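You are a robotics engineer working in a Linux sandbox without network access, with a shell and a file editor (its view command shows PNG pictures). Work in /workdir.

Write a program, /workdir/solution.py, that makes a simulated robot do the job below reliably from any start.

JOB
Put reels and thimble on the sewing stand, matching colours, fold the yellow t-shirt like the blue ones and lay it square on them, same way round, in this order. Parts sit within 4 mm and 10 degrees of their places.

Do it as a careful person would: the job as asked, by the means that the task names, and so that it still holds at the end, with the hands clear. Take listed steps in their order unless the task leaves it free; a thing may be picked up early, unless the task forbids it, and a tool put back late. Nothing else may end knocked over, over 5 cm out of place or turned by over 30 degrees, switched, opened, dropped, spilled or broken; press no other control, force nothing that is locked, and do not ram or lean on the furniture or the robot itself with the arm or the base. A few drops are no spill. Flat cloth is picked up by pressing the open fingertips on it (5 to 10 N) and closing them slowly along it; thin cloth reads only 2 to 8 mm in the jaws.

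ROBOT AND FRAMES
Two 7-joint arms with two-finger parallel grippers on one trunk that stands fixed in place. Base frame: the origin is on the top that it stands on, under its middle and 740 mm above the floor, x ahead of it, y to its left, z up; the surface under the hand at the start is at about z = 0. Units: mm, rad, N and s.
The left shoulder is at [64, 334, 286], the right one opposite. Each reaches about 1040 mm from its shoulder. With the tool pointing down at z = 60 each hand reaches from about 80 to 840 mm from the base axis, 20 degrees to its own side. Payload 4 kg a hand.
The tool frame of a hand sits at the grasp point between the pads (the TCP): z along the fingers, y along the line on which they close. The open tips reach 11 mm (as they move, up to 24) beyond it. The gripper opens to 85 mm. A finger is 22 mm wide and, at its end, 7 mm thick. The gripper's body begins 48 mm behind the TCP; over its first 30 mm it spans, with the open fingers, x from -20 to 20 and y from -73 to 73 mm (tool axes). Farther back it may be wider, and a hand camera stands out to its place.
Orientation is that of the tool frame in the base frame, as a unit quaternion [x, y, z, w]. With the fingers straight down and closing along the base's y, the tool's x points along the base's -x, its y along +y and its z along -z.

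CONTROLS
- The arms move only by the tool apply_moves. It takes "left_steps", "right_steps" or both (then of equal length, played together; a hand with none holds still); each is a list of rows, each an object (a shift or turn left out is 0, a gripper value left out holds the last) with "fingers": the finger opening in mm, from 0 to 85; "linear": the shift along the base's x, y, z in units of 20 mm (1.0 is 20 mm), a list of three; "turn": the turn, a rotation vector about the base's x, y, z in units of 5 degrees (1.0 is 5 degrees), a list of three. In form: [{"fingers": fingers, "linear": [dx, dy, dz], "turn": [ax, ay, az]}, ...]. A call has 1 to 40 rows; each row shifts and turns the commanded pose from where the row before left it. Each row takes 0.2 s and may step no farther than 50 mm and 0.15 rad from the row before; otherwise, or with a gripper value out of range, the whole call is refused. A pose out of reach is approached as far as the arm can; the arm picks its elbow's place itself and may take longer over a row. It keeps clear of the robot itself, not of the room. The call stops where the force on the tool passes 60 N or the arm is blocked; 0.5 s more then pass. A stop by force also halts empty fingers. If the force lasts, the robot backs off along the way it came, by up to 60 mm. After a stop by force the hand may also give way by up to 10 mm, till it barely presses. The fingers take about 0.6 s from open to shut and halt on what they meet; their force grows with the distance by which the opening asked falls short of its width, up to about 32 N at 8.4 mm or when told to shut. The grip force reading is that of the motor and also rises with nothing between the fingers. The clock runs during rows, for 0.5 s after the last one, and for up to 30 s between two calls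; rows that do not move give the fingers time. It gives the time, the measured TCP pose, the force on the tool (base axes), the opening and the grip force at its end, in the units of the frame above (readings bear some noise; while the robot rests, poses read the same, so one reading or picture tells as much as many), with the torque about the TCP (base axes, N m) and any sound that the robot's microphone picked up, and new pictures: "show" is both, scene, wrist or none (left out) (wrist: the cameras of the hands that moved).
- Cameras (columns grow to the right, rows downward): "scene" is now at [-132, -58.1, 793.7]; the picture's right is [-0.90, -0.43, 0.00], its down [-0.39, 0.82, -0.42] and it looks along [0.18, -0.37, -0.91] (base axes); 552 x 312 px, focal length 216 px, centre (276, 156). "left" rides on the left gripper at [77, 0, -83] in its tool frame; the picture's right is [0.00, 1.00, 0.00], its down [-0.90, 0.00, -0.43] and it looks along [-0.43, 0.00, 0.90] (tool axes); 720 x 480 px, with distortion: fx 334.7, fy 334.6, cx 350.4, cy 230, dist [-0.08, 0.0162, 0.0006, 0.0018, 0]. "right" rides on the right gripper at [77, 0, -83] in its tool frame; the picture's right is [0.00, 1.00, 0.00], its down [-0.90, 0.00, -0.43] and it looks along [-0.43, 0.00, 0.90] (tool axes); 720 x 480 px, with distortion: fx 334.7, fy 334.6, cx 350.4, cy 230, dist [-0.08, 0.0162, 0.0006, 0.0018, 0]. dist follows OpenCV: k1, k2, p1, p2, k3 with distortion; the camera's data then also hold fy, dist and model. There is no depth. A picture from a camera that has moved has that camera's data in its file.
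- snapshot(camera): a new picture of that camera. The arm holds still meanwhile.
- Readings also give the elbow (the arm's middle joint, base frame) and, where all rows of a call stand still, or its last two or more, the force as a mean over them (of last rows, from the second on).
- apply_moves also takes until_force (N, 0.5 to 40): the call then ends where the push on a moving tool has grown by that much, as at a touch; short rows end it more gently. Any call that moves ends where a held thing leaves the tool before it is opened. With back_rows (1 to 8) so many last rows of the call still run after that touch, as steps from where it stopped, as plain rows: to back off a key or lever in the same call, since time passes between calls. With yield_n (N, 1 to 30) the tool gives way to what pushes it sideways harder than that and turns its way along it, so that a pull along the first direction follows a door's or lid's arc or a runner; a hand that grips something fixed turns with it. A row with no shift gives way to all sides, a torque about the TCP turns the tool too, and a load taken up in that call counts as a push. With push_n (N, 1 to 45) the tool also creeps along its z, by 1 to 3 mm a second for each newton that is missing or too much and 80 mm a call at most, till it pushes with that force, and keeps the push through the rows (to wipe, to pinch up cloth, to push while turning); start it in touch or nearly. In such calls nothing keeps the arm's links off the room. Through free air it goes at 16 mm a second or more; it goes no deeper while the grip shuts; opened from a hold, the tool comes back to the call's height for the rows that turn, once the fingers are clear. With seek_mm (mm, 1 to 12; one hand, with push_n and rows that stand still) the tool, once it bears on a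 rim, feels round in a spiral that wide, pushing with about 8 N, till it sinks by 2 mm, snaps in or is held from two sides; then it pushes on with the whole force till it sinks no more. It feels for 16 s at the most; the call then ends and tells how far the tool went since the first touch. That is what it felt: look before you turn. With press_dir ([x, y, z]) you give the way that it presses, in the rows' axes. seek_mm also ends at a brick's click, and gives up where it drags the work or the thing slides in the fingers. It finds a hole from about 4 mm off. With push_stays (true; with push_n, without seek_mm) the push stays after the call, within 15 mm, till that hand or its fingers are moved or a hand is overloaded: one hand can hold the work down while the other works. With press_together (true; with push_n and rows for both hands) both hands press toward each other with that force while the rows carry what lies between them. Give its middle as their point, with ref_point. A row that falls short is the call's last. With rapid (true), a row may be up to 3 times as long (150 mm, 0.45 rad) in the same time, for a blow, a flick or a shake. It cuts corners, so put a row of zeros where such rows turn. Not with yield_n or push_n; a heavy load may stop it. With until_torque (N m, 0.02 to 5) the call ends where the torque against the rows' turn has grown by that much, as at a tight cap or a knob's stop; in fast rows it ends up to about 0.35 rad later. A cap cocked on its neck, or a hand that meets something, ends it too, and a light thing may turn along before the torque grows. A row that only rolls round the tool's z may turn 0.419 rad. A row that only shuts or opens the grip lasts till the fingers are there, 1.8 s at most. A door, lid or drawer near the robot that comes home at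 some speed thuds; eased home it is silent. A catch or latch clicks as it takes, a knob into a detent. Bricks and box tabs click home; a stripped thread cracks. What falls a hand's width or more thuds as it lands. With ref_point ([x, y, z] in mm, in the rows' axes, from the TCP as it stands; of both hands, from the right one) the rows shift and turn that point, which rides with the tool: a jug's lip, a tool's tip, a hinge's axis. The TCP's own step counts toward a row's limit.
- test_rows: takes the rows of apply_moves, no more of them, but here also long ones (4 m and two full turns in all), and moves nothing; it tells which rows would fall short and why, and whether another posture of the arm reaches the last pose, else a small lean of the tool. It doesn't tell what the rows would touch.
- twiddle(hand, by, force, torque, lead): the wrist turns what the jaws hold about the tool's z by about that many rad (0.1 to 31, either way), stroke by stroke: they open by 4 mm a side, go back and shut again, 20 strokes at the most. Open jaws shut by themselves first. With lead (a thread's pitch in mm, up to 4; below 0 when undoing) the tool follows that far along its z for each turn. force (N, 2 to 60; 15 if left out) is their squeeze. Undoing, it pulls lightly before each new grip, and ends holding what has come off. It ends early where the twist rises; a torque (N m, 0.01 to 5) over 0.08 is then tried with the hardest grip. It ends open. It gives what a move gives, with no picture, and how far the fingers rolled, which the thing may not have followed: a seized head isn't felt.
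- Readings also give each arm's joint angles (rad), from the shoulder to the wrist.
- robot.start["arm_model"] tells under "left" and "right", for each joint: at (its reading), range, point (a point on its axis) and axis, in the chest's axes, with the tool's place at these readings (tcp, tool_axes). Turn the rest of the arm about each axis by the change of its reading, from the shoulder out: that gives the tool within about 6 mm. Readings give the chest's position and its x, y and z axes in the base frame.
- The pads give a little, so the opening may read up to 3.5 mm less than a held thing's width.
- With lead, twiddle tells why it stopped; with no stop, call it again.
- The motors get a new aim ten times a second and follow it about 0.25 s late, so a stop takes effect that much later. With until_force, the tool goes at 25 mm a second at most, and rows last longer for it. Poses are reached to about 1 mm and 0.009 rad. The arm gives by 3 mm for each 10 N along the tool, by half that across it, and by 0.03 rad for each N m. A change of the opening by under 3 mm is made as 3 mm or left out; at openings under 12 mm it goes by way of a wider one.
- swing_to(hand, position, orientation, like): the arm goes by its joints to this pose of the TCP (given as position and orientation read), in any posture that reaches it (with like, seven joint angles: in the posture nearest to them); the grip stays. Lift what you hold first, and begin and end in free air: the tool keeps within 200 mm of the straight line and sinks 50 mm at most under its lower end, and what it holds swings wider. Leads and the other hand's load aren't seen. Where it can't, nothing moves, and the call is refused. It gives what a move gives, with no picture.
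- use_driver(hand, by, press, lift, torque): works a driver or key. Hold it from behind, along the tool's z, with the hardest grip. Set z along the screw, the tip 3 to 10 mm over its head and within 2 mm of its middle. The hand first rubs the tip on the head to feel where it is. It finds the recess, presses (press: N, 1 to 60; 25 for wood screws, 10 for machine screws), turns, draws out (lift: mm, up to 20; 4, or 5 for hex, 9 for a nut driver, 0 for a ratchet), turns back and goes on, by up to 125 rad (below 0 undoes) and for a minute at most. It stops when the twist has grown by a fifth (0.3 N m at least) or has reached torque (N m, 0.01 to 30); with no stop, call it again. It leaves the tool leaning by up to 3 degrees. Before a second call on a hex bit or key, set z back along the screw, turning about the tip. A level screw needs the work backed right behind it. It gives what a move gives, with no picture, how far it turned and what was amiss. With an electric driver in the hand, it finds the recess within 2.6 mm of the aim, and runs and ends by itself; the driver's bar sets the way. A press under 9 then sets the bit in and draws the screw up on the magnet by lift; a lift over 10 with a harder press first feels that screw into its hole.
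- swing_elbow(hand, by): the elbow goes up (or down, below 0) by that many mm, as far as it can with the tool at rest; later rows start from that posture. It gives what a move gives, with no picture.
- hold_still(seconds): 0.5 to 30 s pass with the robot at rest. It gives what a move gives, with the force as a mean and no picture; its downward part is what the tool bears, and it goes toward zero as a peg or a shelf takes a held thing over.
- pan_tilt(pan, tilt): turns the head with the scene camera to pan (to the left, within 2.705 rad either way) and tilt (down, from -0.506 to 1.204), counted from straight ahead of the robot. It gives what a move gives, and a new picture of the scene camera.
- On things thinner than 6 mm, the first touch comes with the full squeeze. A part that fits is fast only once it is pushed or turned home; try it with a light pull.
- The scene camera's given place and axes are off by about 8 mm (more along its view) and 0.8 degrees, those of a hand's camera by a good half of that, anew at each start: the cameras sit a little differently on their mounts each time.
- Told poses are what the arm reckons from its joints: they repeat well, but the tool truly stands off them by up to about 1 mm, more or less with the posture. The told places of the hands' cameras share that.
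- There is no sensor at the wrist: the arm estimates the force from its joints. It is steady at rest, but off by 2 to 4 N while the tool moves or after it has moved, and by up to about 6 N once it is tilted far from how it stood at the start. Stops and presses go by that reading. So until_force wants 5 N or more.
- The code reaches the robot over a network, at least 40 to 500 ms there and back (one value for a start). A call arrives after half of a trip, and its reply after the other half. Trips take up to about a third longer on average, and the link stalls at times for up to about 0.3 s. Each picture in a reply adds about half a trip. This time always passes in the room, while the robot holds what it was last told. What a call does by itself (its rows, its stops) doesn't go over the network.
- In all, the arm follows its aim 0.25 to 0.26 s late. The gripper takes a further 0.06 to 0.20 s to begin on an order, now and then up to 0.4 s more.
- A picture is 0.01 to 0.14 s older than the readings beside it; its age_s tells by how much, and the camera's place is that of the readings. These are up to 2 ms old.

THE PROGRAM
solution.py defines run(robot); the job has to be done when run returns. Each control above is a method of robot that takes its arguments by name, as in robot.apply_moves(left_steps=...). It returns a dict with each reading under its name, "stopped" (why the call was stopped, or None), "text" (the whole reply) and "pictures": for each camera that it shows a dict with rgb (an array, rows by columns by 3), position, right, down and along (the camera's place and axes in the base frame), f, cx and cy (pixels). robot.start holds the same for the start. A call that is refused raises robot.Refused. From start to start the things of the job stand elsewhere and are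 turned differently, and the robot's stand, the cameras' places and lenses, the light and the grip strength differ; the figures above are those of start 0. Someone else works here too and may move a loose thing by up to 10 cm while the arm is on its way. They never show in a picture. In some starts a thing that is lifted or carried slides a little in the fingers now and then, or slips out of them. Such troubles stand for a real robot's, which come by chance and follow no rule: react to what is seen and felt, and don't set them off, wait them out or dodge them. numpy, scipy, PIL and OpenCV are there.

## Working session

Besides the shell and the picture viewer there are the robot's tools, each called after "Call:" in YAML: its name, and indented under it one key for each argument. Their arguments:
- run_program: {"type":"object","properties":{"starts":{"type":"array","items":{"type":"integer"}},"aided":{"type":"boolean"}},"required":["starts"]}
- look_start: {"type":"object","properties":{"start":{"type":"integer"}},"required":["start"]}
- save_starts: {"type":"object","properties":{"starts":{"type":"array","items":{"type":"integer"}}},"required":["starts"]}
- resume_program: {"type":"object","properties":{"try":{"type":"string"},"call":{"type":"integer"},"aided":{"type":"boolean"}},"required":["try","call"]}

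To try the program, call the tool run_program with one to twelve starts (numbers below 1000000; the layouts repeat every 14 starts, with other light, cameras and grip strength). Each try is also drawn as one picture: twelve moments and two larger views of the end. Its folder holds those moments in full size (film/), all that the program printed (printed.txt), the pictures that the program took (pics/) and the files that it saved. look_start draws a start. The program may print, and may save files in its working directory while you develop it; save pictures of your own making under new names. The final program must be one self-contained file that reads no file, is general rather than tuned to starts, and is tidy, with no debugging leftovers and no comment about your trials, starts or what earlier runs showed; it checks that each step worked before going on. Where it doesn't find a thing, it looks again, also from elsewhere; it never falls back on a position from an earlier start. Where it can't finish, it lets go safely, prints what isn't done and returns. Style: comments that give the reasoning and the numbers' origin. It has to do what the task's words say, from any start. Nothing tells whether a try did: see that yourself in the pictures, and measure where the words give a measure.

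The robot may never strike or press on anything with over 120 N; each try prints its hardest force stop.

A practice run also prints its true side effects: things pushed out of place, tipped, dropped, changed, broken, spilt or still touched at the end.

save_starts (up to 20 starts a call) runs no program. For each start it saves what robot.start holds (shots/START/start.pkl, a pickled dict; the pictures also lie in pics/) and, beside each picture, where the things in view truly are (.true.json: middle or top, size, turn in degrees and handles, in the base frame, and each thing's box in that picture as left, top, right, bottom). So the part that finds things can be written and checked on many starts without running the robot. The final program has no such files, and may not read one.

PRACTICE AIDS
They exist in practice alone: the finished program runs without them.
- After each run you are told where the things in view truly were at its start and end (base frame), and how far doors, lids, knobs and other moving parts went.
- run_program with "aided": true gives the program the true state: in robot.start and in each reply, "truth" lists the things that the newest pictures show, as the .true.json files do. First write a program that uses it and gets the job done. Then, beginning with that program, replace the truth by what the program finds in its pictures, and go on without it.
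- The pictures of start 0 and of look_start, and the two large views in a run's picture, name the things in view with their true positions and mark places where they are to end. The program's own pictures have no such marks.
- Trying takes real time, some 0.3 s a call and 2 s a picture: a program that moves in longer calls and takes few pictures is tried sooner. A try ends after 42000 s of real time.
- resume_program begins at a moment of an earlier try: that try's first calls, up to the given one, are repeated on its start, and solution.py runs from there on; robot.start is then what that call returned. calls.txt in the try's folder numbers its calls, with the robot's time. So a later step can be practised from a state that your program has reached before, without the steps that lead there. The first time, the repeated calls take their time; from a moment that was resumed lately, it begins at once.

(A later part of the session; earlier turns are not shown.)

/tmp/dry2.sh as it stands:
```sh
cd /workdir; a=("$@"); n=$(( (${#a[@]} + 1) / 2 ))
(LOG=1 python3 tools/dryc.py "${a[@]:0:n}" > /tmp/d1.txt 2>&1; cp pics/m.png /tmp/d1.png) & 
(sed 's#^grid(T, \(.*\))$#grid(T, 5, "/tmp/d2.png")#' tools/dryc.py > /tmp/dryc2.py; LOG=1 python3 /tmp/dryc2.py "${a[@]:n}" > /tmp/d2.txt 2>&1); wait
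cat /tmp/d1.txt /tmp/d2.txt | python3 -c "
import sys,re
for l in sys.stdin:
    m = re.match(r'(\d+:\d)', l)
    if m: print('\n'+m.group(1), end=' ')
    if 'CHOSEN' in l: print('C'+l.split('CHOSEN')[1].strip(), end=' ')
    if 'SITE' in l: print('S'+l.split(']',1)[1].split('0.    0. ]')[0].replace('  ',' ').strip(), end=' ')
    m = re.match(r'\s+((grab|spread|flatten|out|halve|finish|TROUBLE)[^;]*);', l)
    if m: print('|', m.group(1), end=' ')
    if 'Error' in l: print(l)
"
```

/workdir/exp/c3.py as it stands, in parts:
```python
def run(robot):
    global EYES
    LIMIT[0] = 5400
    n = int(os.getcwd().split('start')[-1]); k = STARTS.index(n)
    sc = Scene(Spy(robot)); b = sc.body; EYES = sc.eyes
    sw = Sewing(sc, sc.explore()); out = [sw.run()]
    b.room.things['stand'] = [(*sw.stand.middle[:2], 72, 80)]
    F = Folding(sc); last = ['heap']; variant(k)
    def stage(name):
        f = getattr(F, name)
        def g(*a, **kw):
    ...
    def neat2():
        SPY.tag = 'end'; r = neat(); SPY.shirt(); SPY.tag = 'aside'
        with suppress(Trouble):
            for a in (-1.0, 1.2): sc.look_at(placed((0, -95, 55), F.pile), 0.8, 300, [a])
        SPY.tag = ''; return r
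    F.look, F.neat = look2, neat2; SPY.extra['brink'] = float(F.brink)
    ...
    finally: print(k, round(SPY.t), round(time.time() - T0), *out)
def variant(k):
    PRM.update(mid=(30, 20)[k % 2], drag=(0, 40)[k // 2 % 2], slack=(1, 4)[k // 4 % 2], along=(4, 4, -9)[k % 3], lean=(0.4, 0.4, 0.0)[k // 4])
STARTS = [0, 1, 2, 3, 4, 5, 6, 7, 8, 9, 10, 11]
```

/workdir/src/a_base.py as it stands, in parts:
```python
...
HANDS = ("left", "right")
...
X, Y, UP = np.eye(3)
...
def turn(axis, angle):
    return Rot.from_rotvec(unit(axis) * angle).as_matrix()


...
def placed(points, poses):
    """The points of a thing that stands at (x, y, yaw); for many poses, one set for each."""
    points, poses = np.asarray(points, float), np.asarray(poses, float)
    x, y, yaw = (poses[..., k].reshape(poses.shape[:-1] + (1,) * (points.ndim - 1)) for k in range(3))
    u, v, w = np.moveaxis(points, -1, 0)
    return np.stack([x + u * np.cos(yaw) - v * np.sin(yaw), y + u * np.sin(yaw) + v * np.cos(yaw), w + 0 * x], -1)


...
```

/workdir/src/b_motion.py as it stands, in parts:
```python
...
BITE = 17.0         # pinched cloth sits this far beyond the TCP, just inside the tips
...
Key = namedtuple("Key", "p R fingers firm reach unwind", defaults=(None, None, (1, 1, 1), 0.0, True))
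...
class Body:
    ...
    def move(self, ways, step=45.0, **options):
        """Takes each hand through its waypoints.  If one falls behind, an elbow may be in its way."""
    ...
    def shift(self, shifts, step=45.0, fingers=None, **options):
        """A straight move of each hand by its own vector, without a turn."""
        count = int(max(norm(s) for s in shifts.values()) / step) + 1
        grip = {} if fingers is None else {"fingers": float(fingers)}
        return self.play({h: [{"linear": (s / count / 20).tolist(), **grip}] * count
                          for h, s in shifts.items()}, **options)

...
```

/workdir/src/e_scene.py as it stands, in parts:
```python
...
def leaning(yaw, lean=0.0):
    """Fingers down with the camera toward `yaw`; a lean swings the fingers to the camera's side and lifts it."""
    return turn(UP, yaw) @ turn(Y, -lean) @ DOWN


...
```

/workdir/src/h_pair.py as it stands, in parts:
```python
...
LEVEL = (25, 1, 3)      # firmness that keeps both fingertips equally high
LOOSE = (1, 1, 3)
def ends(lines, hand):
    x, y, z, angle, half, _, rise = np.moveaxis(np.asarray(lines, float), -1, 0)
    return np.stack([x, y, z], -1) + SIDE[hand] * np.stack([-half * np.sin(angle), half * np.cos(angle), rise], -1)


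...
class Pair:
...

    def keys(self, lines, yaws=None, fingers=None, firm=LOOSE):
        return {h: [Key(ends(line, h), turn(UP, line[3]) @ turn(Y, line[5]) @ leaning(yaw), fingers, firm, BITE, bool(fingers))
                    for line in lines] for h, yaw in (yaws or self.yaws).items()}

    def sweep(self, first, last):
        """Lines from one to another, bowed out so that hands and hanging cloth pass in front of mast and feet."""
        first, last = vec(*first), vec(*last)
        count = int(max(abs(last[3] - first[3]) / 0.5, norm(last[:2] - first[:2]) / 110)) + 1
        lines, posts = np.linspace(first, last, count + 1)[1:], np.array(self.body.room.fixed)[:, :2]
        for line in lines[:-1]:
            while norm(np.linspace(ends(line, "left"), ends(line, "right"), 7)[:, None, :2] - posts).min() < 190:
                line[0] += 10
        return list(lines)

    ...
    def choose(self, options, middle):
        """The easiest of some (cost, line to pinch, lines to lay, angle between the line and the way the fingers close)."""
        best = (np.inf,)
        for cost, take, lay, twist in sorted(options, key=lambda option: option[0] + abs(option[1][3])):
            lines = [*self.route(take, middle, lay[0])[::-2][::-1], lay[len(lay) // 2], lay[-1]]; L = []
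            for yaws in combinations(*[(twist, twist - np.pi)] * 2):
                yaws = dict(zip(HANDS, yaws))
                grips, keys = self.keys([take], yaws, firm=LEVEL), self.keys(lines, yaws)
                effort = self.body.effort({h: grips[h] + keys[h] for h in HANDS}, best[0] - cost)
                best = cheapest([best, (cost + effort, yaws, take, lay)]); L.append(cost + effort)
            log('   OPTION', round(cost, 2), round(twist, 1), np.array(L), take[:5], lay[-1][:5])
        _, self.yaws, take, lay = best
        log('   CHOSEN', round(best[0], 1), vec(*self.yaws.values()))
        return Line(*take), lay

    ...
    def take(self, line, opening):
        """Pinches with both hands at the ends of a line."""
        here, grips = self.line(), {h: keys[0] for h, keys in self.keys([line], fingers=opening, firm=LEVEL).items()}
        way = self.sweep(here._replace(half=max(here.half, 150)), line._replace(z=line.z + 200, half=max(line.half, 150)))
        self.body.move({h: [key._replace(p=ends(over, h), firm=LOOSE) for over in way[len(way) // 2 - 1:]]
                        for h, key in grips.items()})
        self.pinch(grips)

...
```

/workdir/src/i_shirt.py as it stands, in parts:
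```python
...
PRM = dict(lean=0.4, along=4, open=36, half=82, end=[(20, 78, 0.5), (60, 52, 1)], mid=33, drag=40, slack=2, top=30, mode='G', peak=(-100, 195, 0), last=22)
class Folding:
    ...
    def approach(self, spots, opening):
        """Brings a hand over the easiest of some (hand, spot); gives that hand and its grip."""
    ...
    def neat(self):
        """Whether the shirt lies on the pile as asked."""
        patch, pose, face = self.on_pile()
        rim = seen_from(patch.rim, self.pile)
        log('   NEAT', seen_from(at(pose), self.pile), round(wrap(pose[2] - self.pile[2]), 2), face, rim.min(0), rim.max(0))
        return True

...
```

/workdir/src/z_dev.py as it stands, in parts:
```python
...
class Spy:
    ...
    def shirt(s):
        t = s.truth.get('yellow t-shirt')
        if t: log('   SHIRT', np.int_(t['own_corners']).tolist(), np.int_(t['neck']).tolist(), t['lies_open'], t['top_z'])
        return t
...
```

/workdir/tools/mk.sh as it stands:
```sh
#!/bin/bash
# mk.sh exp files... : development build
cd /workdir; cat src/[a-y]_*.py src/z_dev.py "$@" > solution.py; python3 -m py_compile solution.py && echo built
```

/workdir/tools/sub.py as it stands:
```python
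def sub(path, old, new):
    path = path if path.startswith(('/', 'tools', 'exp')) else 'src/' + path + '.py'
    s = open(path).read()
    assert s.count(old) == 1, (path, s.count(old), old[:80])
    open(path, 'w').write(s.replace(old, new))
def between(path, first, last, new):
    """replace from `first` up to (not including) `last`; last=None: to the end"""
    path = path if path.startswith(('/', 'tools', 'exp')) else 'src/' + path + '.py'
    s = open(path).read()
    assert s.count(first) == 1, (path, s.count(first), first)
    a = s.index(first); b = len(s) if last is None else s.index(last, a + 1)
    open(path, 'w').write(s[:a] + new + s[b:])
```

```bash
cd /workdir && awk '/^0:0/{f=1} f' /tmp/d1.txt | awk '/halve [0-9]+/{g=1} g' | cut -c1-200 | head -36;  awk '/^13:1/{f=1} f' /tmp/d2.txt | awk '/halve [0-9]+/{g=1} g' | grep -v OPTION | cut -c1-200 | head -50
```

```text
  halve 97;apply overlook 13 100 [409,-222,380] [1.0,0.8,0.1,0.4,-0.1,1.8,-1.0] [409,-502,380] [-0.6,0.2,-0.2,1.4,0.0,1.6,0.4] 
apply look_from 7 102 [283,12,344] [1.3,0.2,0.3,1.5,0.1,1.5,-1.8] [409,-502,380] [-0.6,0.2,-0.2,1.4,0.0,1.6,0.4] 
   OPTION 0.0 1.6 [17.8 15.3  6.8  6.3] [ 330.  -280.5    0.     1.6   78.5] [354.5 140.1  64.    1.2  78.5]
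   OPTION 0.0 1.6 [ 12.5 312.4  61.5  57. ] [ 330.  -280.5    0.    -1.6   78.5] [354.5 140.1  64.   -1.9  78.5]
   OPTION 0.0 1.6 [37.8 36.9 56.  31.3] [ 330.  -444.5    0.     1.6   78.5] [299.9 -14.5  64.    1.2  78.5]
   OPTION 0.0 1.6 [65.8 36.  47.7 44.4] [ 330.  -444.5    0.    -1.6   78.5] [299.9 -14.5  64.   -1.9  78.5]
   OPTION 1.0 0 [2.6 2.7 2.4 2.6] [ 330.  -280.5    0.     1.6   78.5] [354.5 140.1  64.    1.2  78.5]
   OPTION 1.0 1.6 [15.8 14.5  4.9  6. ] [ 330.  -280.5    0.     1.6   78.5] [354.5 140.1  64.    1.2  78.5]
   OPTION 1.0 0 [2.8 3.4 2.9 3.4] [ 330.  -280.5    0.    -1.6   78.5] [354.5 140.1  64.   -1.9  78.5]
   OPTION 1.0 1.6 [13.5  4.3 62.5 58. ] [ 330.  -280.5    0.    -1.6   78.5] [354.5 140.1  64.   -1.9  78.5]
   OPTION 1.0 0 [3.1 3.2 2.6 3.3] [ 330.  -444.5    0.     1.6   78.5] [299.9 -14.5  64.    1.2  78.5]
   OPTION 1.0 1.6 [38.8 37.9 57.  32.3] [ 330.  -444.5    0.     1.6   78.5] [299.9 -14.5  64.    1.2  78.5]
   OPTION 1.0 0 [2.5 2.7 2.7 2.5] [ 330.  -444.5    0.    -1.6   78.5] [299.9 -14.5  64.   -1.9  78.5]
   OPTION 1.0 1.6 [66.8 37.  48.7 45.4] [ 330.  -444.5    0.    -1.6   78.5] [299.9 -14.5  64.   -1.9  78.5]
   OPTION 2.0 0 [2.9 3.  2.8 2.9] [ 330.  -280.5    0.     1.6   78.5] [354.5 140.1  64.    1.2  78.5]
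   OPTION 2.0 0 [3.2 4.4 3.2 4.4] [ 330.  -280.5    0.    -1.6   78.5] [354.5 140.1  64.   -1.9  78.5]
   OPTION 2.0 0 [2.5 2.5 2.6 2.6] [ 330.  -444.5    0.     1.6   78.5] [299.9 -14.5  64.    1.2  78.5]
   OPTION 2.0 0 [3.1 3.  3.  3.2] [ 330.  -444.5    0.    -1.6   78.5] [299.9 -14.5  64.   -1.9  78.5]
   CHOSEN 2.4 [-3.1  0. ]
apply take 13 106 [224,-49,315] [1.2,0.2,0.0,1.6,0.1,1.3,-0.4] [461,-454,343] [-0.6,0.3,-0.4,1.4,0.1,1.5,1.3] 
apply take 12 109 [184,-278,216] [1.2,0.8,-0.2,1.0,-0.2,1.3,0.2] [479,-280,217] [-0.3,0.4,-0.5,1.7,0.2,1.1,1.2] 
apply pinch 8 111 [251,-278,56] [1.2,0.9,-0.0,1.2,-0.0,0.9,0.3] [408,-287,55] [-0.8,0.8,-0.7,2.1,0.1,0.5,1.7] 
apply pinch 12 114 [251,-278,35] [1.2,1.0,-0.0,1.2,-0.0,0.8,0.3] [408,-287,36] [-0.7,0.8,-0.7,2.1,0.1,0.4,1.7] 
swing lay 0 116 [251,-278,35] [1.2,1.0,-0.0,1.2,-0.0,0.8,0.3] [408,-287,36] [-0.2,0.7,0.0,2.1,-0.8,0.6,2.6] 
apply lay 15 120 [170,-153,363] [1.1,0.3,-0.2,1.3,-0.1,1.4,0.6] [318,-205,362] [0.8,0.2,0.5,1.5,-0.1,1.8,0.9] 
apply lay 22 126 [282,174,78] [-0.5,0.7,-0.7,2.4,-0.4,0.3,2.1] [432,119,79] [1.0,1.2,0.3,0.6,-0.3,1.8,0.4] 
apply let_go 1 127 [282,174,78] [-0.5,0.7,-0.7,2.4,-0.4,0.3,2.1] [432,119,79] [1.0,1.2,0.3,0.6,-0.3,1.8,0.4] 
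apply let_go 3 128 [290,199,151] [-0.7,0.4,-0.8,2.3,-0.4,0.7,2.1] [439,129,153] [0.9,1.3,0.0,0.2,0.0,2.0,0.3]  SHORT right row 2 7mm 0.01rad q=[0.89, 1.26, 0.01, 0.23, 0.0, 2.04, 0.33]
swing lay 0 130 [290,199,151] [-0.1,0.3,0.0,2.3,-0.7,0.9,2.5] [439,129,153] [0.9,1.3,0.0,0.2,0.0,2.0,0.3] 
apply lay 12 133 [281,231,215] [0.4,0.1,0.2,2.1,-0.2,1.2,0.5] [448,86,216] [0.8,0.8,0.1,0.9,-0.1,1.5,-0.3] 
apply lay 11 136 [366,307,316] [0.3,0.2,0.3,1.6,-0.1,1.6,0.0] [361,7,316] [1.0,0.3,0.2,1.4,-0.1,1.4,-0.8] 
apply make_way 10 138 [366,307,316] [0.3,0.2,0.3,1.6,-0.1,1.6,0.0] [507,-375,379] [0.2,0.3,0.5,1.2,-0.2,1.6,0.2] 
apply look_from 8 141 [282,10,357] [1.2,0.3,0.1,1.4,0.2,1.6,-1.9] [507,-375,379] [0.2,0.3,0.5,1.2,-0.2,1.6,0.2] 
   FIRST 1.0 [0. 0. 0.] 0.0 1
   OPTION 0.0 1.6 [4.2 3.  8.2 1.1] [304.2 -16.   42.    1.2  78.5] [304.2 -16.   64.    1.2  78.5]
   OPTION 0.0 1.6 [0.6 0.2 4.1 3.5] [304.2 -16.   42.   -1.9  78.5] [304.2 -16.   64.   -1.9  78.5]
  halve 103;apply overlook 11 106 [445,-198,380] [0.9,0.8,-0.1,0.4,0.0,1.8,-0.9] [445,-478,380] [-0.2,0.2,0.2,1.4,-0.1,1.6,0.4] 
apply make_way 13 109 [507,375,379] [-0.0,0.3,0.1,1.2,-0.0,1.6,0.0] [445,-478,380] [-0.2,0.2,0.2,1.4,-0.1,1.6,0.4] 
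apply look_from 13 113 [507,375,379] [-0.0,0.3,0.1,1.2,-0.0,1.6,0.0] [284,39,345] [1.0,0.4,-0.2,1.3,0.3,1.6,-1.3] 
   CHOSEN 0.7 [ 1.6 -1.6]
apply take 12 116 [415,284,346] [-0.1,0.3,-0.2,1.4,-0.0,1.6,1.3] [362,-54,319] [0.7,0.3,-0.2,1.5,0.2,1.4,-0.8] 
apply take 12 119 [321,188,313] [0.1,0.3,-0.6,1.6,0.1,1.6,2.3] [440,-149,294] [0.4,0.3,-0.1,1.6,0.0,1.3,-0.3] 
apply take 12 122 [206,-276,215] [0.8,0.7,-0.8,1.4,0.3,0.8,1.7] [498,-231,216] [0.2,0.4,-0.1,1.6,0.0,1.1,-0.1] 
swing pinch 0 123 [206,-276,215] [1.2,0.6,-0.0,1.4,-0.4,0.8,2.2] [498,-231,216] [0.2,0.4,-0.1,1.6,0.0,1.1,-0.1] 
apply pinch 6 125 [272,-271,56] [1.4,1.0,0.3,1.0,-0.2,1.1,1.8] [428,-243,56] [0.2,0.6,-0.1,2.1,0.1,0.5,-0.1] 
apply pinch 12 128 [272,-271,34] [1.4,1.0,0.3,1.1,-0.2,1.0,1.8] [428,-243,33] [0.2,0.6,-0.0,2.1,0.1,0.5,-0.1] 
apply lay 16 132 [190,-235,363] [1.4,0.5,0.1,1.0,-0.1,1.4,2.1] [344,-277,362] [0.3,0.2,0.1,1.5,-0.0,1.8,-0.4] 
apply lay 18 136 [277,93,80] [0.8,0.4,0.1,2.3,-0.3,0.4,2.9] [431,57,79] [0.9,1.0,0.0,1.0,0.1,1.5,-1.2] 
apply let_go 1 137 [277,93,80] [0.8,0.4,0.1,2.3,-0.3,0.4,2.9] [431,57,79] [0.9,1.0,0.0,1.0,0.1,1.5,-1.2] 
apply let_go 3 138 [276,98,160] [0.9,0.2,0.2,2.2,-0.1,0.7,2.8] [436,76,155] [0.9,1.0,0.0,0.8,0.1,1.7,-1.2] 
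apply lay 11 141 [268,122,197] [1.1,0.2,0.4,2.1,-0.1,1.0,1.4] [446,47,194] [0.8,0.8,-0.0,1.0,0.1,1.5,-1.0] 
apply lay 10 143 [261,144,230] [1.2,0.2,0.6,1.9,-0.1,1.3,0.2] [454,21,228] [0.7,0.6,-0.1,1.2,0.1,1.4,-0.9] 
apply lay 10 146 [360,232,316] [1.0,0.3,0.9,1.6,-0.2,1.6,-0.1] [355,-66,316] [0.6,0.2,-0.1,1.6,0.0,1.3,-0.8] 
swing make_way 0 148 [360,232,316] [0.3,0.2,0.0,1.6,-0.0,1.6,-0.3] [355,-66,316] [0.6,0.2,-0.1,1.6,0.0,1.3,-0.8] 
apply make_way 5 149 [507,375,379] [-0.0,0.3,0.1,1.2,-0.0,1.6,0.0] [355,-66,316] [0.6,0.2,-0.1,1.6,0.0,1.3,-0.8] 
apply look_from 4 151 [507,375,379] [-0.0,0.3,0.1,1.2,-0.0,1.6,0.0] [282,42,358] [1.0,0.4,-0.2,1.3,0.3,1.6,-1.2] 
   FIRST 1.0 [0. 0. 0.] 0.0 1
   CHOSEN 0.2 [ 1.6 -1.6]
apply take 13 154 [387,285,342] [0.4,0.4,0.4,1.4,-0.1,1.8,-1.7] [362,-44,329] [0.7,0.3,-0.1,1.5,0.1,1.4,-1.0] 
apply take 13 157 [294,214,314] [0.5,0.2,0.5,1.7,-0.3,1.7,-2.2] [421,-106,306] [0.5,0.3,-0.0,1.5,0.0,1.3,-0.8] 
apply take 13 160 [276,183,307] [0.5,0.2,0.2,1.7,-0.2,1.7,-1.1] [429,-110,301] [0.5,0.3,-0.0,1.5,0.0,1.3,-0.8] 
apply take 12 163 [264,163,303] [0.5,0.2,0.1,1.7,-0.2,1.6,-0.4] [435,-113,297] [0.5,0.3,-0.0,1.5,0.0,1.3,-0.8] 
apply take 12 166 [252,143,299] [0.5,0.2,-0.1,1.7,-0.1,1.6,0.3] [441,-116,293] [0.5,0.3,-0.0,1.5,0.0,1.3,-0.8] 
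apply take 12 169 [239,123,295] [0.5,0.2,-0.3,1.7,-0.0,1.6,1.1] [446,-118,290] [0.5,0.3,-0.0,1.5,0.0,1.3,-0.8] 
apply take 12 172 [226,103,291] [0.5,0.3,-0.5,1.7,0.0,1.5,1.8] [452,-121,286] [0.5,0.3,-0.0,1.5,0.0,1.3,-0.8] 
apply take 12 175 [170,-48,259] [0.8,0.3,-0.6,1.7,0.2,1.2,1.9] [459,-127,259] [0.4,0.4,-0.0,1.6,0.0,1.2,-0.7] 
apply pinch 5 177 [238,-66,98] [0.9,0.6,-0.5,1.9,0.5,0.7,1.8] [391,-108,98] [0.6,0.5,-0.0,2.0,0.0,0.7,-0.9] 
apply pinch 12 180 [238,-66,76] [0.9,0.6,-0.4,1.9,0.5,0.7,1.8] [391,-108,75] [0.6,0.6,-0.0,2.0,0.0,0.6,-0.9] 
apply lay 2 181 [250,-26,148] [0.8,0.4,-0.5,1.9,0.4,0.8,1.9] [400,-67,148] [0.6,0.5,-0.0,1.8,0.0,0.9,-0.9] 
apply lay 19 185 [236,-73,79] [1.1,0.8,-0.4,1.5,0.6,1.2,1.7] [389,-114,79] [-0.1,0.6,-0.5,2.3,-0.4,0.2,-0.2] 
apply let_go 1 186 [236,-73,79] [1.1,0.8,-0.4,1.5,0.6,1.2,1.7] [389,-114,79] [-0.1,0.6,-0.5,2.3,-0.4,0.2,-0.2] 
apply let_go 3 187 [227,-91,155] [1.1,0.8,-0.4,1.4,0.5,1.4,1.7] [384,-133,155] [-0.2,0.3,-0.5,2.2,-0.4,0.5,-0.3] 
swing lay 0 189 [227,-91,155] [1.4,0.7,0.0,1.4,0.3,1.4,2.0] [384,-133,155] [-0.2,0.3,-0.5,2.2,-0.4,0.5,-0.3] 
apply lay 14 192 [223,-56,205] [1.6,0.5,0.4,1.6,-0.0,1.3,0.5] [401,-163,205] [-0.0,0.3,-0.4,2.0,-0.1,0.8,-0.4] 
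apply lay 13 195 [220,-36,231] [1.7,0.4,0.7,1.7,-0.2,1.2,-0.3] [411,-179,232] [0.0,0.3,-0.4,1.8,0.0,1.0,-0.5] 
swing lay 0 197 [220,-36,231] [1.2,0.4,0.0,1.7,0.1,1.2,-0.5] [411,-179,232] [0.0,0.3,-0.4,1.8,0.0,1.0,-0.5] 
apply lay 13 200 [309,43,316] [1.0,0.2,0.2,1.6,-0.0,1.4,-0.8] [315,-254,315] [-0.0,0.2,-0.4,1.7,0.0,1.7,-0.4] 
  finish 200;apply make_way 9 203 [507,375,379] [0.2,0.3,0.5,1.2,-0.2,1.6,0.2] [315,-254,315] [-0.0,0.2,-0.4,1.7,0.0,1.7,-0.4] 
apply look_from 7 205 [507,375,379] [0.2,0.3,0.5,1.2,-0.2,1.6,0.2] [282,42,358] [0.8,0.4,-0.6,1.3,0.4,1.6,-1.4] 
  out 205; cpu 13
```

```bash
cd /workdir && python3 - <<'EOF'
exec(open('/workdir/tools/sub.py').read())
between('h_pair', '    def keys(self', '    def sweep', '''    def keys(self, lines, yaws=None, opening=None):
        """Waypoints for carrying cloth or, with an opening, for pinching it."""
        return {h: [Key(ends(line, h), turn(UP, line[3]) @ turn(Y, line[5]) @ leaning(yaw), opening,
                        LEVEL if opening else LOOSE, BITE, bool(opening))
                    for line in lines] for h, yaw in (yaws or self.yaws).items()}

''')
sub('h_pair', "self.keys([take], yaws, firm=LEVEL)", "self.keys([take], yaws, 30)")
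sub('h_pair', "self.keys([line], fingers=opening, firm=LEVEL)", "self.keys([line], opening=opening)")
EOF
tools/mk.sh exp/c3.py && time PRM="dict(along=1.5)" bash /tmp/dry2.sh 0:0 1:1 2:0 3:0 6:1 8:0 9:1 12:0 | sed 's/| grab.*| halve/ halve/'
```

```text
built

0:0  halve 97 C0.8 [ 1.6 -1.6] C0.2 [ 1.6 -1.6] | finish 173 | out 177 
1:1  halve 92 C1.4 [ 1.6 -1.6] C0.2 [ 1.6 -1.6] | finish 163 | out 166 
2:0  halve 93 C2.0 [ 1.6 -1.6] C0.2 [ 1.6 -1.6] | finish 182 | out 186 
3:0  halve 95 C1.2 [ 1.6 -1.6] C0.2 [ 1.6 -1.6] | finish 187  ARMS -3 6/4 | out 193 
6:1  halve 93 C2.0 [ 1.6 -1.6] C0.2 [ 1.6 -1.6] | finish 169 | out 173 
8:0  halve 106 C1.4 [ 1.6 -1.6] C0.3 [ 1.6 -1.6] | finish 189  ARMS -9 4/5  ARMS -8 4/5  ARMS -12 4/6 | out 194 
9:1  halve 105 C1.0 [ 1.6 -1.6] C0.2 [ 1.6 -1.6] | finish 192 | out 196 
12:0  halve 93 C1.2 [ 1.6 -1.6] C0.3 [ 1.6 -1.6] | finish 178 | out 183 
real	0m55.237s
user	1m45.985s
sys	0m2.100s
```

```bash
cd /workdir && python3 - <<'EOF'
exec(open('/workdir/tools/sub.py').read())
between('exp/c3.py', 'def variant(k):', None, '''def variant(k):
    PRM.update(along=1.5)
    PRM.update([{}, dict(lean=0), dict(along=-9), dict(along=-9, lean=0), dict(mode='D'), dict(mode='D', along=-9), dict(peak=(-70, 175, 0)), dict(peak=(-100, 215, 0)),
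                dict(mode='D', lean=0), dict(half=76), dict(lean=0.8, last=14), dict(end=[(30, 85, 0.5), (75, 55, 1), (92, 36, 1)])][k])
STARTS = [0, 1, 2, 3, 6, 8, 9, 12, 13, 15, 16, 26]
''')
sub('exp/c3.py', "        SPY.tag = ''; return r", """        if k % 2 == 0:
          with suppress(Trouble):
            SPY.tag = ''; hand, key = F.approach([(h, placed((0, -120, 110), F.pile)) for h in HANDS], 85)
            for x, y in ((0, -120), (55, -150), (-55, -150)):
                b.move({hand: key._replace(p=placed((x, y, 105), F.pile))}); b.shift({hand: -55 * UP}, step=5, until_force=15); b.shift({hand: 50 * UP})
            SPY.tag = 'pressed'; neat(); SPY.shirt()
        SPY.tag = ''; return r""")
sub('exp/c3.py', 'LIMIT[0] = 5400', 'LIMIT[0] = 5700')
EOF
tools/mk.sh exp/c3.py
```

```text
built
```

Call:
run_program:
  starts: [0,1,2,3,6,8,9,12,13,15,16,26]
  aided: true

```text
start 0: the program ran to its end; ended at 502 s after 193 calls; force stops 0; side effects: none; picture: runs/020_start0/film.png
truly, at the start (base frame, mm): sewing stand middle [76.0, -673.0, 31.0], turned 161.0 degrees; green thread reel middle [327.0, -705.0, 19.0], turned -4.0 degrees; blue thread reel middle [381.0, -575.0, 19.0], turned -59.0 degrees; red thread reel middle [173.0, -440.0, 19.0], turned -121.0 degrees; white thread reel middle [402.0, -435.0, 19.0], turned -100.0 degrees; brass thimble middle [328.0, -450.0, 12.0], turned 49.0 degrees; yellow t-shirt middle [204.0, -246.0, 33.0], its own corners (two of the hem, then the upper outer ends) [[182.0, -308.0, 2.0], [208.0, -286.0, 1.0], [206.0, -171.0, 1.0], [208.0, -329.0, 1.0]], the middle of its top edge [159.0, -279.0, 30.0], 21% lying open; leaflet middle [-140.0, -614.0, 133.0], turned 87.0 degrees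; folded blue t-shirt middle [307.0, 64.0, 31.0], turned 69.0 degrees; folded blue t-shirt middle [312.0, 67.0, 10.0], turned 66.0 degrees
truly, at the end (base frame, mm): sewing stand middle [75.0, -673.0, 31.0], turned 161.0 degrees; green thread reel middle [36.0, -693.0, 35.0], turned -68.0 degrees; blue thread reel middle [94.0, -712.0, 35.0], turned -114.0 degrees; red thread reel middle [114.0, -656.0, 35.0], turned -113.0 degrees; white thread reel middle [56.0, -636.0, 35.0], turned -158.0 degrees; brass thimble middle [75.0, -674.0, 56.0], turned -20.0 degrees; yellow t-shirt middle [366.0, 57.0, 48.0], its own corners (two of the hem, then the upper outer ends) [[502.0, 72.0, -30.0], [387.0, -4.0, 43.0], [291.0, 32.0, 43.0], [324.0, 118.0, 53.0]], the middle of its top edge [210.0, 100.0, 43.0], 34% lying open; folded blue t-shirt middle [307.0, 64.0, 31.0], turned 69.0 degrees; folded blue t-shirt middle [312.0, 67.0, 10.0], turned 66.0 degrees
0 502 2663 [] gr171 sp199 fl238 sp252 fl291 ha325 fi363 True

start 1: the program ran to its end; ended at 401 s after 164 calls; force stops 0; side effects: none; picture: runs/020_start1/film.png
truly, at the start (base frame, mm): sewing stand middle [282.0, -581.0, 31.0], turned -64.0 degrees; green thread reel middle [447.0, -422.0, 19.0], turned 62.0 degrees; blue thread reel middle [315.0, -786.0, 19.0], turned 93.0 degrees; red thread reel middle [443.0, -778.0, 19.0], turned 87.0 degrees; white thread reel middle [356.0, -716.0, 19.0], turned -21.0 degrees; brass thimble middle [478.0, -621.0, 12.0], turned 67.0 degrees; yellow t-shirt middle [345.0, -308.0, 33.0], its own corners (two of the hem, then the upper outer ends) [[338.0, -374.0, 2.0], [358.0, -347.0, 1.0], [329.0, -235.0, 1.0], [368.0, -388.0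, 1.0]], the middle of its top edge [308.0, -351.0, 30.0], 21% lying open; folded blue t-shirt middle [317.0, 47.0, 31.0], turned 82.0 degrees; leaflet middle [-80.0, -657.0, 133.0], turned 88.0 degrees; folded blue t-shirt middle [319.0, 61.0, 10.0], turned 80.0 degrees
truly, at the end (base frame, mm): sewing stand middle [282.0, -581.0, 31.0], turned -64.0 degrees; green thread reel middle [323.0, -595.0, 35.0], turned 67.0 degrees; blue thread reel middle [296.0, -539.0, 35.0], turned 91.0 degrees; red thread reel middle [242.0, -566.0, 35.0], turned 87.0 degrees; white thread reel middle [269.0, -621.0, 35.0], turned -23.0 degrees; brass thimble middle [283.0, -581.0, 56.0], turned 67.0 degrees; yellow t-shirt middle [350.0, 57.0, 60.0], its own corners (two of the hem, then the upper outer ends) [[395.0, 49.0, 47.0], [278.0, 97.0, 45.0], [319.0, 20.0, 45.0], [288.0, 82.0, 49.0]], the middle of its top edge [216.0, 62.0, 43.0], 28% lying open; folded blue t-shirt middle [317.0, 47.0, 31.0], turned 82.0 degrees; folded blue t-shirt middle [319.0, 61.0, 10.0], turned 80.0 degrees
1 401 2359 [] gr153 sp187 fl225 ha256 fi293 True

start 2: the program ran to its end; ended at 649 s after 240 calls; force stops 0; side effects: none; picture: runs/020_start2/film.png
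truly, at the start (base frame, mm): sewing stand middle [153.0, -624.0, 31.0], turned 89.0 degrees; green thread reel middle [256.0, -412.0, 19.0], turned -67.0 degrees; blue thread reel middle [310.0, -438.0, 19.0], turned -79.0 degrees; red thread reel middle [265.0, -666.0, 19.0], turned 176.0 degrees; white thread reel middle [407.0, -468.0, 19.0], turned -24.0 degrees; brass thimble middle [314.0, -604.0, 12.0], turned 59.0 degrees; yellow t-shirt middle [270.0, -225.0, 33.0], its own corners (two of the hem, then the upper outer ends) [[281.0, -291.0, 2.0], [293.0, -260.0, 1.0], [236.0, -159.0, 1.0], [314.0, -296.0, 1.0]], the middle of its top edge [246.0, -276.0, 30.0], 21% lying open; leaflet middle [-61.0, -624.0, 133.0], turned 98.0 degrees; folded blue t-shirt middle [282.0, 69.0, 31.0], turned 105.0 degrees; folded blue t-shirt middle [279.0, 71.0, 10.0], turned 102.0 degrees
truly, at the end (base frame, mm): sewing stand middle [154.0, -625.0, 31.0], turned 89.0 degrees; blue thread reel middle [122.0, -655.0, 35.0], turned -147.0 degrees; red thread reel middle [184.0, -656.0, 35.0], turned -179.0 degrees; yellow t-shirt middle [302.0, 99.0, 46.0], its own corners (two of the hem, then the upper outer ends) [[239.0, 78.0, 43.0], [233.0, 134.0, 43.0], [272.0, 165.0, 21.0], [290.0, 63.0, 47.0]], the middle of its top edge [183.0, 49.0, 43.0], 35% lying open; folded blue t-shirt middle [282.0, 69.0, 31.0], turned 105.0 degrees; folded blue t-shirt middle [279.0, 71.0, 10.0], turned 102.0 degrees
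2 649 3794 [] gr161 sp189 fl224 sp245 fl291 sp305 fl368 ha413 fl447 ha480 fi516 True

start 3: the program ran to its end; ended at 747 s after 273 calls; force stops 0; side effects: none; picture: runs/020_start3/film.png
truly, at the start (base frame, mm): sewing stand middle [186.0, -593.0, 31.0], turned 161.0 degrees; green thread reel middle [411.0, -551.0, 19.0], turned -38.0 degrees; blue thread reel middle [420.0, -492.0, 19.0], turned -7.0 degrees; red thread reel middle [402.0, -640.0, 19.0], turned 117.0 degrees; white thread reel middle [457.0, -701.0, 19.0], turned -160.0 degrees; brass thimble middle [238.0, -359.0, 12.0], turned 71.0 degrees; yellow t-shirt middle [249.0, -243.0, 33.0], its own corners (two of the hem, then the upper outer ends) [[267.0, -307.0, 2.0], [275.0, -275.0, 1.0], [208.0, -181.0, 1.0], [300.0, -309.0, 1.0]], the middle of its top edge [230.0, -296.0, 30.0], 21% lying open; leaflet middle [-73.0, -654.0, 133.0], turned 88.0 degrees; folded blue t-shirt middle [231.0, -18.0, 31.0], turned 84.0 degrees; folded blue t-shirt middle [234.0, -4.0, 10.0], turned 81.0 degrees
truly, at the end (base frame, mm): sewing stand middle [186.0, -594.0, 31.0], turned 161.0 degrees; green thread reel middle [148.0, -614.0, 35.0], turned -82.0 degrees; blue thread reel middle [206.0, -632.0, 35.0], turned -44.0 degrees; red thread reel middle [225.0, -576.0, 35.0], turned 111.0 degrees; white thread reel middle [168.0, -556.0, 35.0], turned 179.0 degrees; brass thimble middle [186.0, -595.0, 56.0], turned -176.0 degrees; yellow t-shirt middle [262.0, -29.0, 53.0], its own corners (two of the hem, then the upper outer ends) [[211.0, -33.0, 43.0], [190.0, 17.0, 44.0], [211.0, -8.0, 58.0], [226.0, -36.0, 45.0]], the middle of its top edge [146.0, -9.0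, 43.0], 32% lying open; folded blue t-shirt middle [231.0, -18.0, 31.0], turned 84.0 degrees; folded blue t-shirt middle [234.0, -4.0, 10.0], turned 81.0 degrees
3 746 4343 [] gr190 sp218 sp272 sp321 fl360 sp375 sp468 sp515 sp568 ha608 fi649 True

start 6: the program ran to its end; ended at 396 s after 154 calls; force stops 0; side effects: none; picture: runs/020_start6/film.png
truly, at the start (base frame, mm): sewing stand middle [286.0, -639.0, 31.0], turned -7.0 degrees; green thread reel middle [304.0, -800.0, 19.0], turned 168.0 degrees; blue thread reel middle [405.0, -803.0, 19.0], turned 98.0 degrees; red thread reel middle [409.0, -597.0, 19.0], turned 83.0 degrees; white thread reel middle [456.0, -529.0, 19.0], turned -166.0 degrees; brass thimble middle [423.0, -656.0, 12.0], turned 15.0 degrees; yellow t-shirt middle [310.0, -330.0, 33.0], its own corners (two of the hem, then the upper outer ends) [[323.0, -395.0, 2.0], [333.0, -363.0, 1.0], [273.0, -265.0, 1.0], [356.0, -399.0, 1.0]], the middle of its top edge [287.0, -381.0, 30.0], 21% lying open; leaflet middle [-24.0, -612.0, 133.0], turned 81.0 degrees; folded blue t-shirt middle [247.0, 104.0, 31.0], turned 57.0 degrees; folded blue t-shirt middle [255.0, 106.0, 10.0], turned 55.0 degrees
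truly, at the end (base frame, mm): sewing stand middle [286.0, -640.0, 31.0], turned -7.0 degrees; green thread reel middle [320.0, -614.0, 35.0], turned -146.0 degrees; blue thread reel middle [259.0, -606.0, 35.0], turned 98.0 degrees; red thread reel middle [252.0, -667.0, 35.0], turned 77.0 degrees; white thread reel middle [312.0, -673.0, 35.0], turned 171.0 degrees; brass thimble middle [286.0, -640.0, 56.0], turned -7.0 degrees; yellow t-shirt middle [265.0, 101.0, 48.0], its own corners (two of the hem, then the upper outer ends) [[215.0, 128.0, 43.0], [246.0, 219.0, 30.0], [261.0, 187.0, 45.0], [231.0, 108.0, 43.0]], the middle of its top edge [156.0, 147.0, 45.0], 34% lying open; folded blue t-shirt middle [247.0, 104.0, 31.0], turned 57.0 degrees; folded blue t-shirt middle [255.0, 106.0, 10.0], turned 55.0 degrees
4 396 1947 [] gr194 sp222 ha259 fi297 True

start 8: the program ran to its end; ended at 801 s after 305 calls; force stops 0; side effects: none; picture: runs/020_start8/film.png
truly, at the start (base frame, mm): sewing stand middle [43.0, -689.0, 31.0], turned 105.0 degrees; green thread reel middle [279.0, -743.0, 19.0], turned -140.0 degrees; blue thread reel middle [247.0, -568.0, 19.0], turned 169.0 degrees; red thread reel middle [344.0, -604.0, 19.0], turned 172.0 degrees; white thread reel middle [298.0, -667.0, 19.0], turned -40.0 degrees; brass thimble middle [391.0, -542.0, 12.0], turned -123.0 degrees; yellow t-shirt middle [231.0, -303.0, 33.0], its own corners (two of the hem, then the upper outer ends) [[247.0, -367.0, 2.0], [256.0, -335.0, 1.0], [191.0, -240.0, 1.0], [280.0, -370.0, 1.0]], the middle of its top edge [211.0, -356.0, 30.0], 21% lying open; folded blue t-shirt middle [221.0, 66.0, 31.0], turned 76.0 degrees; folded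 blue t-shirt middle [225.0, 75.0, 10.0], turned 73.0 degrees
truly, at the end (base frame, mm): sewing stand middle [43.0, -689.0, 31.0], turned 104.0 degrees; green thread reel middle [5.0, -668.0, 35.0], turned -156.0 degrees; blue thread reel middle [21.0, -726.0, 35.0], turned 124.0 degrees; red thread reel middle [80.0, -711.0, 35.0], turned 159.0 degrees; white thread reel middle [64.0, -653.0, 35.0], turned -85.0 degrees; brass thimble middle [42.0, -690.0, 56.0], turned 168.0 degrees; yellow t-shirt middle [271.0, 72.0, 44.0], its own corners (two of the hem, then the upper outer ends) [[337.0, 62.0, 26.0], [378.0, 79.0, 1.0], [164.0, 72.0, 44.0], [247.0, 95.0, 56.0]], the middle of its top edge [104.0, 83.0, 44.0], 40% lying open; folded blue t-shirt middle [221.0, 66.0, 31.0], turned 76.0 degrees; folded blue t-shirt middle [225.0, 75.0, 10.0], turned 73.0 degrees
5 801 5385 [] gr184 sp214 !the right elbow went up on the far side  gr241 sp268 fl306 sp319 ha359 sp397 !the fingers shut on nothing gr452 sp477 sp579 fl616 sp629 fl671 ha708 fi744 True

start 9: the program ran to its end; ended at 821 s after 285 calls; force stops 0; side effects: none; picture: runs/020_start9/film.png
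truly, at the start (base frame, mm): sewing stand middle [121.0, -562.0, 31.0], turned 94.0 degrees; green thread reel middle [297.0, -531.0, 19.0], turned 175.0 degrees; blue thread reel middle [355.0, -482.0, 19.0], turned 116.0 degrees; red thread reel middle [406.0, -682.0, 19.0], turned 169.0 degrees; white thread reel middle [397.0, -800.0, 19.0], turned 21.0 degrees; brass thimble middle [485.0, -548.0, 12.0], turned -42.0 degrees; yellow t-shirt middle [354.0, -326.0, 33.0], its own corners (two of the hem, then the upper outer ends) [[364.0, -392.0, 2.0], [376.0, -361.0, 1.0], [321.0, -260.0, 1.0], [397.0, -398.0, 1.0]], the middle of its top edge [329.0, -377.0, 31.0], 21% lying open; leaflet middle [-82.0, -668.0, 133.0], turned 90.0 degrees; folded blue t-shirt middle [330.0, -2.0, 31.0], turned 69.0 degrees; folded blue t-shirt middle [336.0, 1.0, 10.0], turned 66.0 degrees
truly, at the end (base frame, mm): sewing stand middle [122.0, -563.0, 31.0], turned 94.0 degrees; green thread reel middle [90.0, -535.0, 35.0], turned 130.0 degrees; blue thread reel middle [95.0, -595.0, 35.0], turned 68.0 degrees; red thread reel middle [156.0, -591.0, 35.0], turned 146.0 degrees; white thread reel middle [151.0, -530.0, 35.0], turned -46.0 degrees; brass thimble middle [123.0, -563.0, 56.0], turned -87.0 degrees; yellow t-shirt middle [357.0, 14.0, 58.0], its own corners (two of the hem, then the upper outer ends) [[342.0, -8.0, 50.0], [277.0, 57.0, 48.0], [299.0, -21.0, 44.0], [309.0, 22.0, 47.0]], the middle of its top edge [246.0, 55.0, 43.0], 25% lying open; folded blue t-shirt middle [330.0, -2.0, 31.0], turned 69.0 degrees; folded blue t-shirt middle [336.0, 1.0, 10.0], turned 66.0 degrees
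6 821 4704 [] gr182 sp206 !stopped in row 12 (right hand): the held gr234 sp258 sp333 sp403 sp460 sp510 fl553 sp573 ha614 fi659 True

start 12: the program ran to its end; ended at 790 s after 281 calls; force stops 0; side effects: none; picture: runs/020_start12/film.png
truly, at the start (base frame, mm): sewing stand middle [170.0, -626.0, 31.0], turned 168.0 degrees; green thread reel middle [381.0, -561.0, 19.0], turned 84.0 degrees; blue thread reel middle [402.0, -806.0, 19.0], turned 110.0 degrees; red thread reel middle [430.0, -678.0, 19.0], turned 91.0 degrees; white thread reel middle [322.0, -534.0, 19.0], turned -66.0 degrees; brass thimble middle [426.0, -447.0, 12.0], turned -107.0 degrees; yellow t-shirt middle [256.0, -331.0, 33.0], its own corners (two of the hem, then the upper outer ends) [[281.0, -392.0, 2.0], [285.0, -359.0, 1.0], [208.0, -274.0, 1.0], [314.0, -390.0, 1.0]], the middle of its top edge [244.0, -386.0, 31.0], 21% lying open; leaflet middle [-32.0, -609.0, 133.0], turned 87.0 degrees; folded blue t-shirt middle [222.0, 43.0, 31.0], turned 123.0 degrees; folded blue t-shirt middle [219.0, 54.0, 10.0], turned 121.0 degrees
truly, at the end (base frame, mm): sewing stand middle [170.0, -626.0, 31.0], turned 168.0 degrees; green thread reel middle [133.0, -649.0, 35.0], turned 40.0 degrees; blue thread reel middle [193.0, -661.0, 35.0], turned 89.0 degrees; red thread reel middle [205.0, -603.0, 35.0], turned 90.0 degrees; white thread reel middle [147.0, -590.0, 35.0], turned -90.0 degrees; brass thimble middle [169.0, -626.0, 56.0], turned -151.0 degrees; yellow t-shirt middle [246.0, 86.0, 54.0], its own corners (two of the hem, then the upper outer ends) [[302.0, 139.0, 2.0], [188.0, 48.0, 51.0], [238.0, 75.0, 54.0], [188.0, 91.0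, 57.0]], the middle of its top edge [139.0, -4.0, 43.0], 31% lying open; folded blue t-shirt middle [221.0, 44.0, 31.0], turned 122.0 degrees; folded blue t-shirt middle [219.0, 55.0, 10.0], turned 120.0 degrees
7 789 4425 [] gr168 sp200 sp260 sp319 sp377 sp438 ha478 !the fingers shut on nothing ha500 fl532 sp547 fl589 ha623 fi662 True

start 13: the program ran to its end; ended at 653 s after 245 calls; force stops 0; side effects: none; picture: runs/020_start13/film.png
truly, at the start (base frame, mm): sewing stand middle [124.0, -625.0, 31.0], turned 120.0 degrees; green thread reel middle [440.0, -459.0, 19.0], turned -105.0 degrees; blue thread reel middle [497.0, -673.0, 19.0], turned -74.0 degrees; red thread reel middle [270.0, -578.0, 19.0], turned -141.0 degrees; white thread reel middle [355.0, -400.0, 19.0], turned 82.0 degrees; brass thimble middle [453.0, -632.0, 12.0], turned -95.0 degrees; yellow t-shirt middle [230.0, -243.0, 33.0], its own corners (two of the hem, then the upper outer ends) [[204.0, -304.0, 2.0], [231.0, -284.0, 1.0], [237.0, -169.0, 1.0], [229.0, -326.0, 1.0]], the middle of its top edge [182.0, -273.0, 31.0], 21% lying open; folded blue t-shirt middle [316.0, -3.0, 31.0], turned 76.0 degrees; folded blue t-shirt middle [320.0, 6.0, 10.0], turned 73.0 degrees
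truly, at the end (base frame, mm): sewing stand middle [125.0, -625.0, 31.0], turned 120.0 degrees; green thread reel middle [84.0, -613.0, 35.0], turned -126.0 degrees; blue thread reel middle [114.0, -666.0, 35.0], turned -111.0 degrees; red thread reel middle [166.0, -637.0, 35.0], turned -163.0 degrees; white thread reel middle [137.0, -584.0, 35.0], turned 44.0 degrees; brass thimble middle [125.0, -625.0, 56.0], turned -118.0 degrees; yellow t-shirt middle [340.0, -6.0, 53.0], its own corners (two of the hem, then the upper outer ends) [[249.0, -19.0, 43.0], [258.0, 6.0, 43.0], [300.0, -49.0, 55.0], [343.0, 31.0, 43.0]], the middle of its top edge [229.0, 39.0, 43.0], 29% lying open; folded blue t-shirt middle [316.0, -3.0, 31.0], turned 76.0 degrees; folded blue t-shirt middle [320.0, 6.0, 10.0], turned 73.0 degrees
8 653 3920 [] gr168 sp194 fl230 sp244 sp300 sp349 sp398 sp449 fl486 ha520 fi566 True

start 15: the program ran to its end; ended at 450 s after 171 calls; force stops 0; side effects: none; picture: runs/020_start15/film.png
truly, at the start (base frame, mm): sewing stand middle [282.0, -581.0, 31.0], turned -64.0 degrees; green thread reel middle [447.0, -422.0, 19.0], turned 62.0 degrees; blue thread reel middle [315.0, -786.0, 19.0], turned 93.0 degrees; red thread reel middle [443.0, -778.0, 19.0], turned 87.0 degrees; white thread reel middle [356.0, -715.0, 19.0], turned -21.0 degrees; brass thimble middle [479.0, -621.0, 12.0], turned 67.0 degrees; yellow t-shirt middle [345.0, -308.0, 33.0], its own corners (two of the hem, then the upper outer ends) [[338.0, -374.0, 2.0], [358.0, -347.0, 1.0], [330.0, -235.0, 1.0], [368.0, -388.0, 1.0]], the middle of its top edge [308.0, -351.0, 30.0], 21% lying open; leaflet middle [-79.0, -657.0, 133.0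], turned 88.0 degrees; folded blue t-shirt middle [317.0, 47.0, 31.0], turned 82.0 degrees; folded blue t-shirt middle [319.0, 61.0, 10.0], turned 80.0 degrees
truly, at the end (base frame, mm): sewing stand middle [282.0, -581.0, 31.0], turned -64.0 degrees; green thread reel middle [322.0, -595.0, 35.0], turned 39.0 degrees; blue thread reel middle [295.0, -540.0, 35.0], turned 89.0 degrees; red thread reel middle [242.0, -567.0, 35.0], turned 87.0 degrees; white thread reel middle [267.0, -622.0, 35.0], turned -22.0 degrees; brass thimble middle [282.0, -581.0, 56.0], turned 68.0 degrees; yellow t-shirt middle [344.0, 73.0, 57.0], its own corners (two of the hem, then the upper outer ends) [[411.0, 50.0, 43.0], [260.0, 98.0, 60.0], [296.0, 4.0, 44.0], [303.0, 102.0, 54.0]], the middle of its top edge [214.0, 77.0, 43.0], 27% lying open; folded blue t-shirt middle [317.0, 47.0, 31.0], turned 82.0 degrees; folded blue t-shirt middle [319.0, 61.0, 10.0], turned 80.0 degrees
9 450 2569 [] gr166 sp203 sp253 ha293 fi335 True

start 16: the program ran to its end; ended at 852 s after 309 calls; force stops 0; side effects: mended tee is still touched; picture: runs/020_start16/film.png
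truly, at the start (base frame, mm): sewing stand middle [153.0, -624.0, 31.0], turned 89.0 degrees; green thread reel middle [257.0, -412.0, 19.0], turned -67.0 degrees; blue thread reel middle [310.0, -438.0, 19.0], turned -79.0 degrees; red thread reel middle [265.0, -666.0, 19.0], turned 176.0 degrees; white thread reel middle [407.0, -468.0, 19.0], turned -24.0 degrees; brass thimble middle [314.0, -604.0, 12.0], turned 59.0 degrees; yellow t-shirt middle [270.0, -225.0, 33.0], its own corners (two of the hem, then the upper outer ends) [[281.0, -291.0, 2.0], [293.0, -260.0, 1.0], [236.0, -159.0, 1.0], [314.0, -296.0, 1.0]], the middle of its top edge [246.0, -276.0, 30.0], 21% lying open; leaflet middle [-61.0, -624.0, 133.0], turned 98.0 degrees; folded blue t-shirt middle [282.0, 69.0, 31.0], turned 105.0 degrees; folded blue t-shirt middle [279.0, 71.0, 10.0], turned 102.0 degrees
truly, at the end (base frame, mm): sewing stand middle [152.0, -625.0, 31.0], turned 89.0 degrees; green thread reel middle [123.0, -595.0, 35.0], turned -112.0 degrees; blue thread reel middle [121.0, -654.0, 35.0], turned -159.0 degrees; red thread reel middle [182.0, -657.0, 35.0], turned 178.0 degrees; white thread reel middle [183.0, -596.0, 35.0], turned -92.0 degrees; brass thimble middle [153.0, -626.0, 56.0], turned 37.0 degrees; yellow t-shirt middle [257.0, -284.0, 8.0], its own corners (two of the hem, then the upper outer ends) [[430.0, -283.0, 6.0], [300.0, -566.0, 17.0], [368.0, -311.0, 14.0], [220.0, -58.0, 9.0]], the middle of its top edge [214.0, -125.0, 2.0], 51% lying open; folded blue t-shirt middle [282.0, 69.0, 31.0], turned 105.0 degrees; folded blue t-shirt middle [279.0, 71.0, 10.0], turned 102.0 degrees
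10 852 5741 [] gr157 sp185 sp260 fl298 ha329 gr362 !the fingers shut on nothing gr404 sp435 sp530 sp621 sp674 fl719 sp733 sp797 sp852 TimeUp

start 26: the program ran to its end; ended at 555 s after 211 calls; force stops 0; side effects: none; picture: runs/020_start26/film.png
truly, at the start (base frame, mm): sewing stand middle [170.0, -626.0, 31.0], turned 168.0 degrees; green thread reel middle [382.0, -561.0, 19.0], turned 84.0 degrees; blue thread reel middle [403.0, -806.0, 19.0], turned 110.0 degrees; red thread reel middle [430.0, -678.0, 19.0], turned 91.0 degrees; white thread reel middle [322.0, -534.0, 19.0], turned -66.0 degrees; brass thimble middle [426.0, -447.0, 12.0], turned -107.0 degrees; yellow t-shirt middle [256.0, -331.0, 33.0], its own corners (two of the hem, then the upper outer ends) [[281.0, -392.0, 2.0], [286.0, -359.0, 1.0], [208.0, -274.0, 1.0], [314.0, -390.0, 1.0]], the middle of its top edge [244.0, -386.0, 31.0], 21% lying open; leaflet middle [-32.0, -609.0, 133.0], turned 87.0 degrees; folded blue t-shirt middle [222.0, 43.0, 31.0], turned 123.0 degrees; folded blue t-shirt middle [219.0, 54.0, 10.0], turned 121.0 degrees
truly, at the end (base frame, mm): sewing stand middle [170.0, -626.0, 31.0], turned 168.0 degrees; green thread reel middle [135.0, -649.0, 35.0], turned 38.0 degrees; blue thread reel middle [193.0, -661.0, 35.0], turned 90.0 degrees; red thread reel middle [206.0, -603.0, 35.0], turned 91.0 degrees; white thread reel middle [146.0, -588.0, 35.0], turned -90.0 degrees; brass thimble middle [171.0, -626.0, 56.0], turned -151.0 degrees; yellow t-shirt middle [261.0, 89.0, 50.0], its own corners (two of the hem, then the upper outer ends) [[317.0, 209.0, 2.0], [332.0, 61.0, 44.0], [242.0, 15.0, 47.0], [182.0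, 85.0, 47.0]], the middle of its top edge [146.0, -12.0, 43.0], 34% lying open; folded blue t-shirt middle [222.0, 43.0, 31.0], turned 123.0 degrees; folded blue t-shirt middle [219.0, 54.0, 10.0], turned 121.0 degrees
11 555 2825 [] gr204 sp235 sp311 fl353 ha391 fi424 True
```

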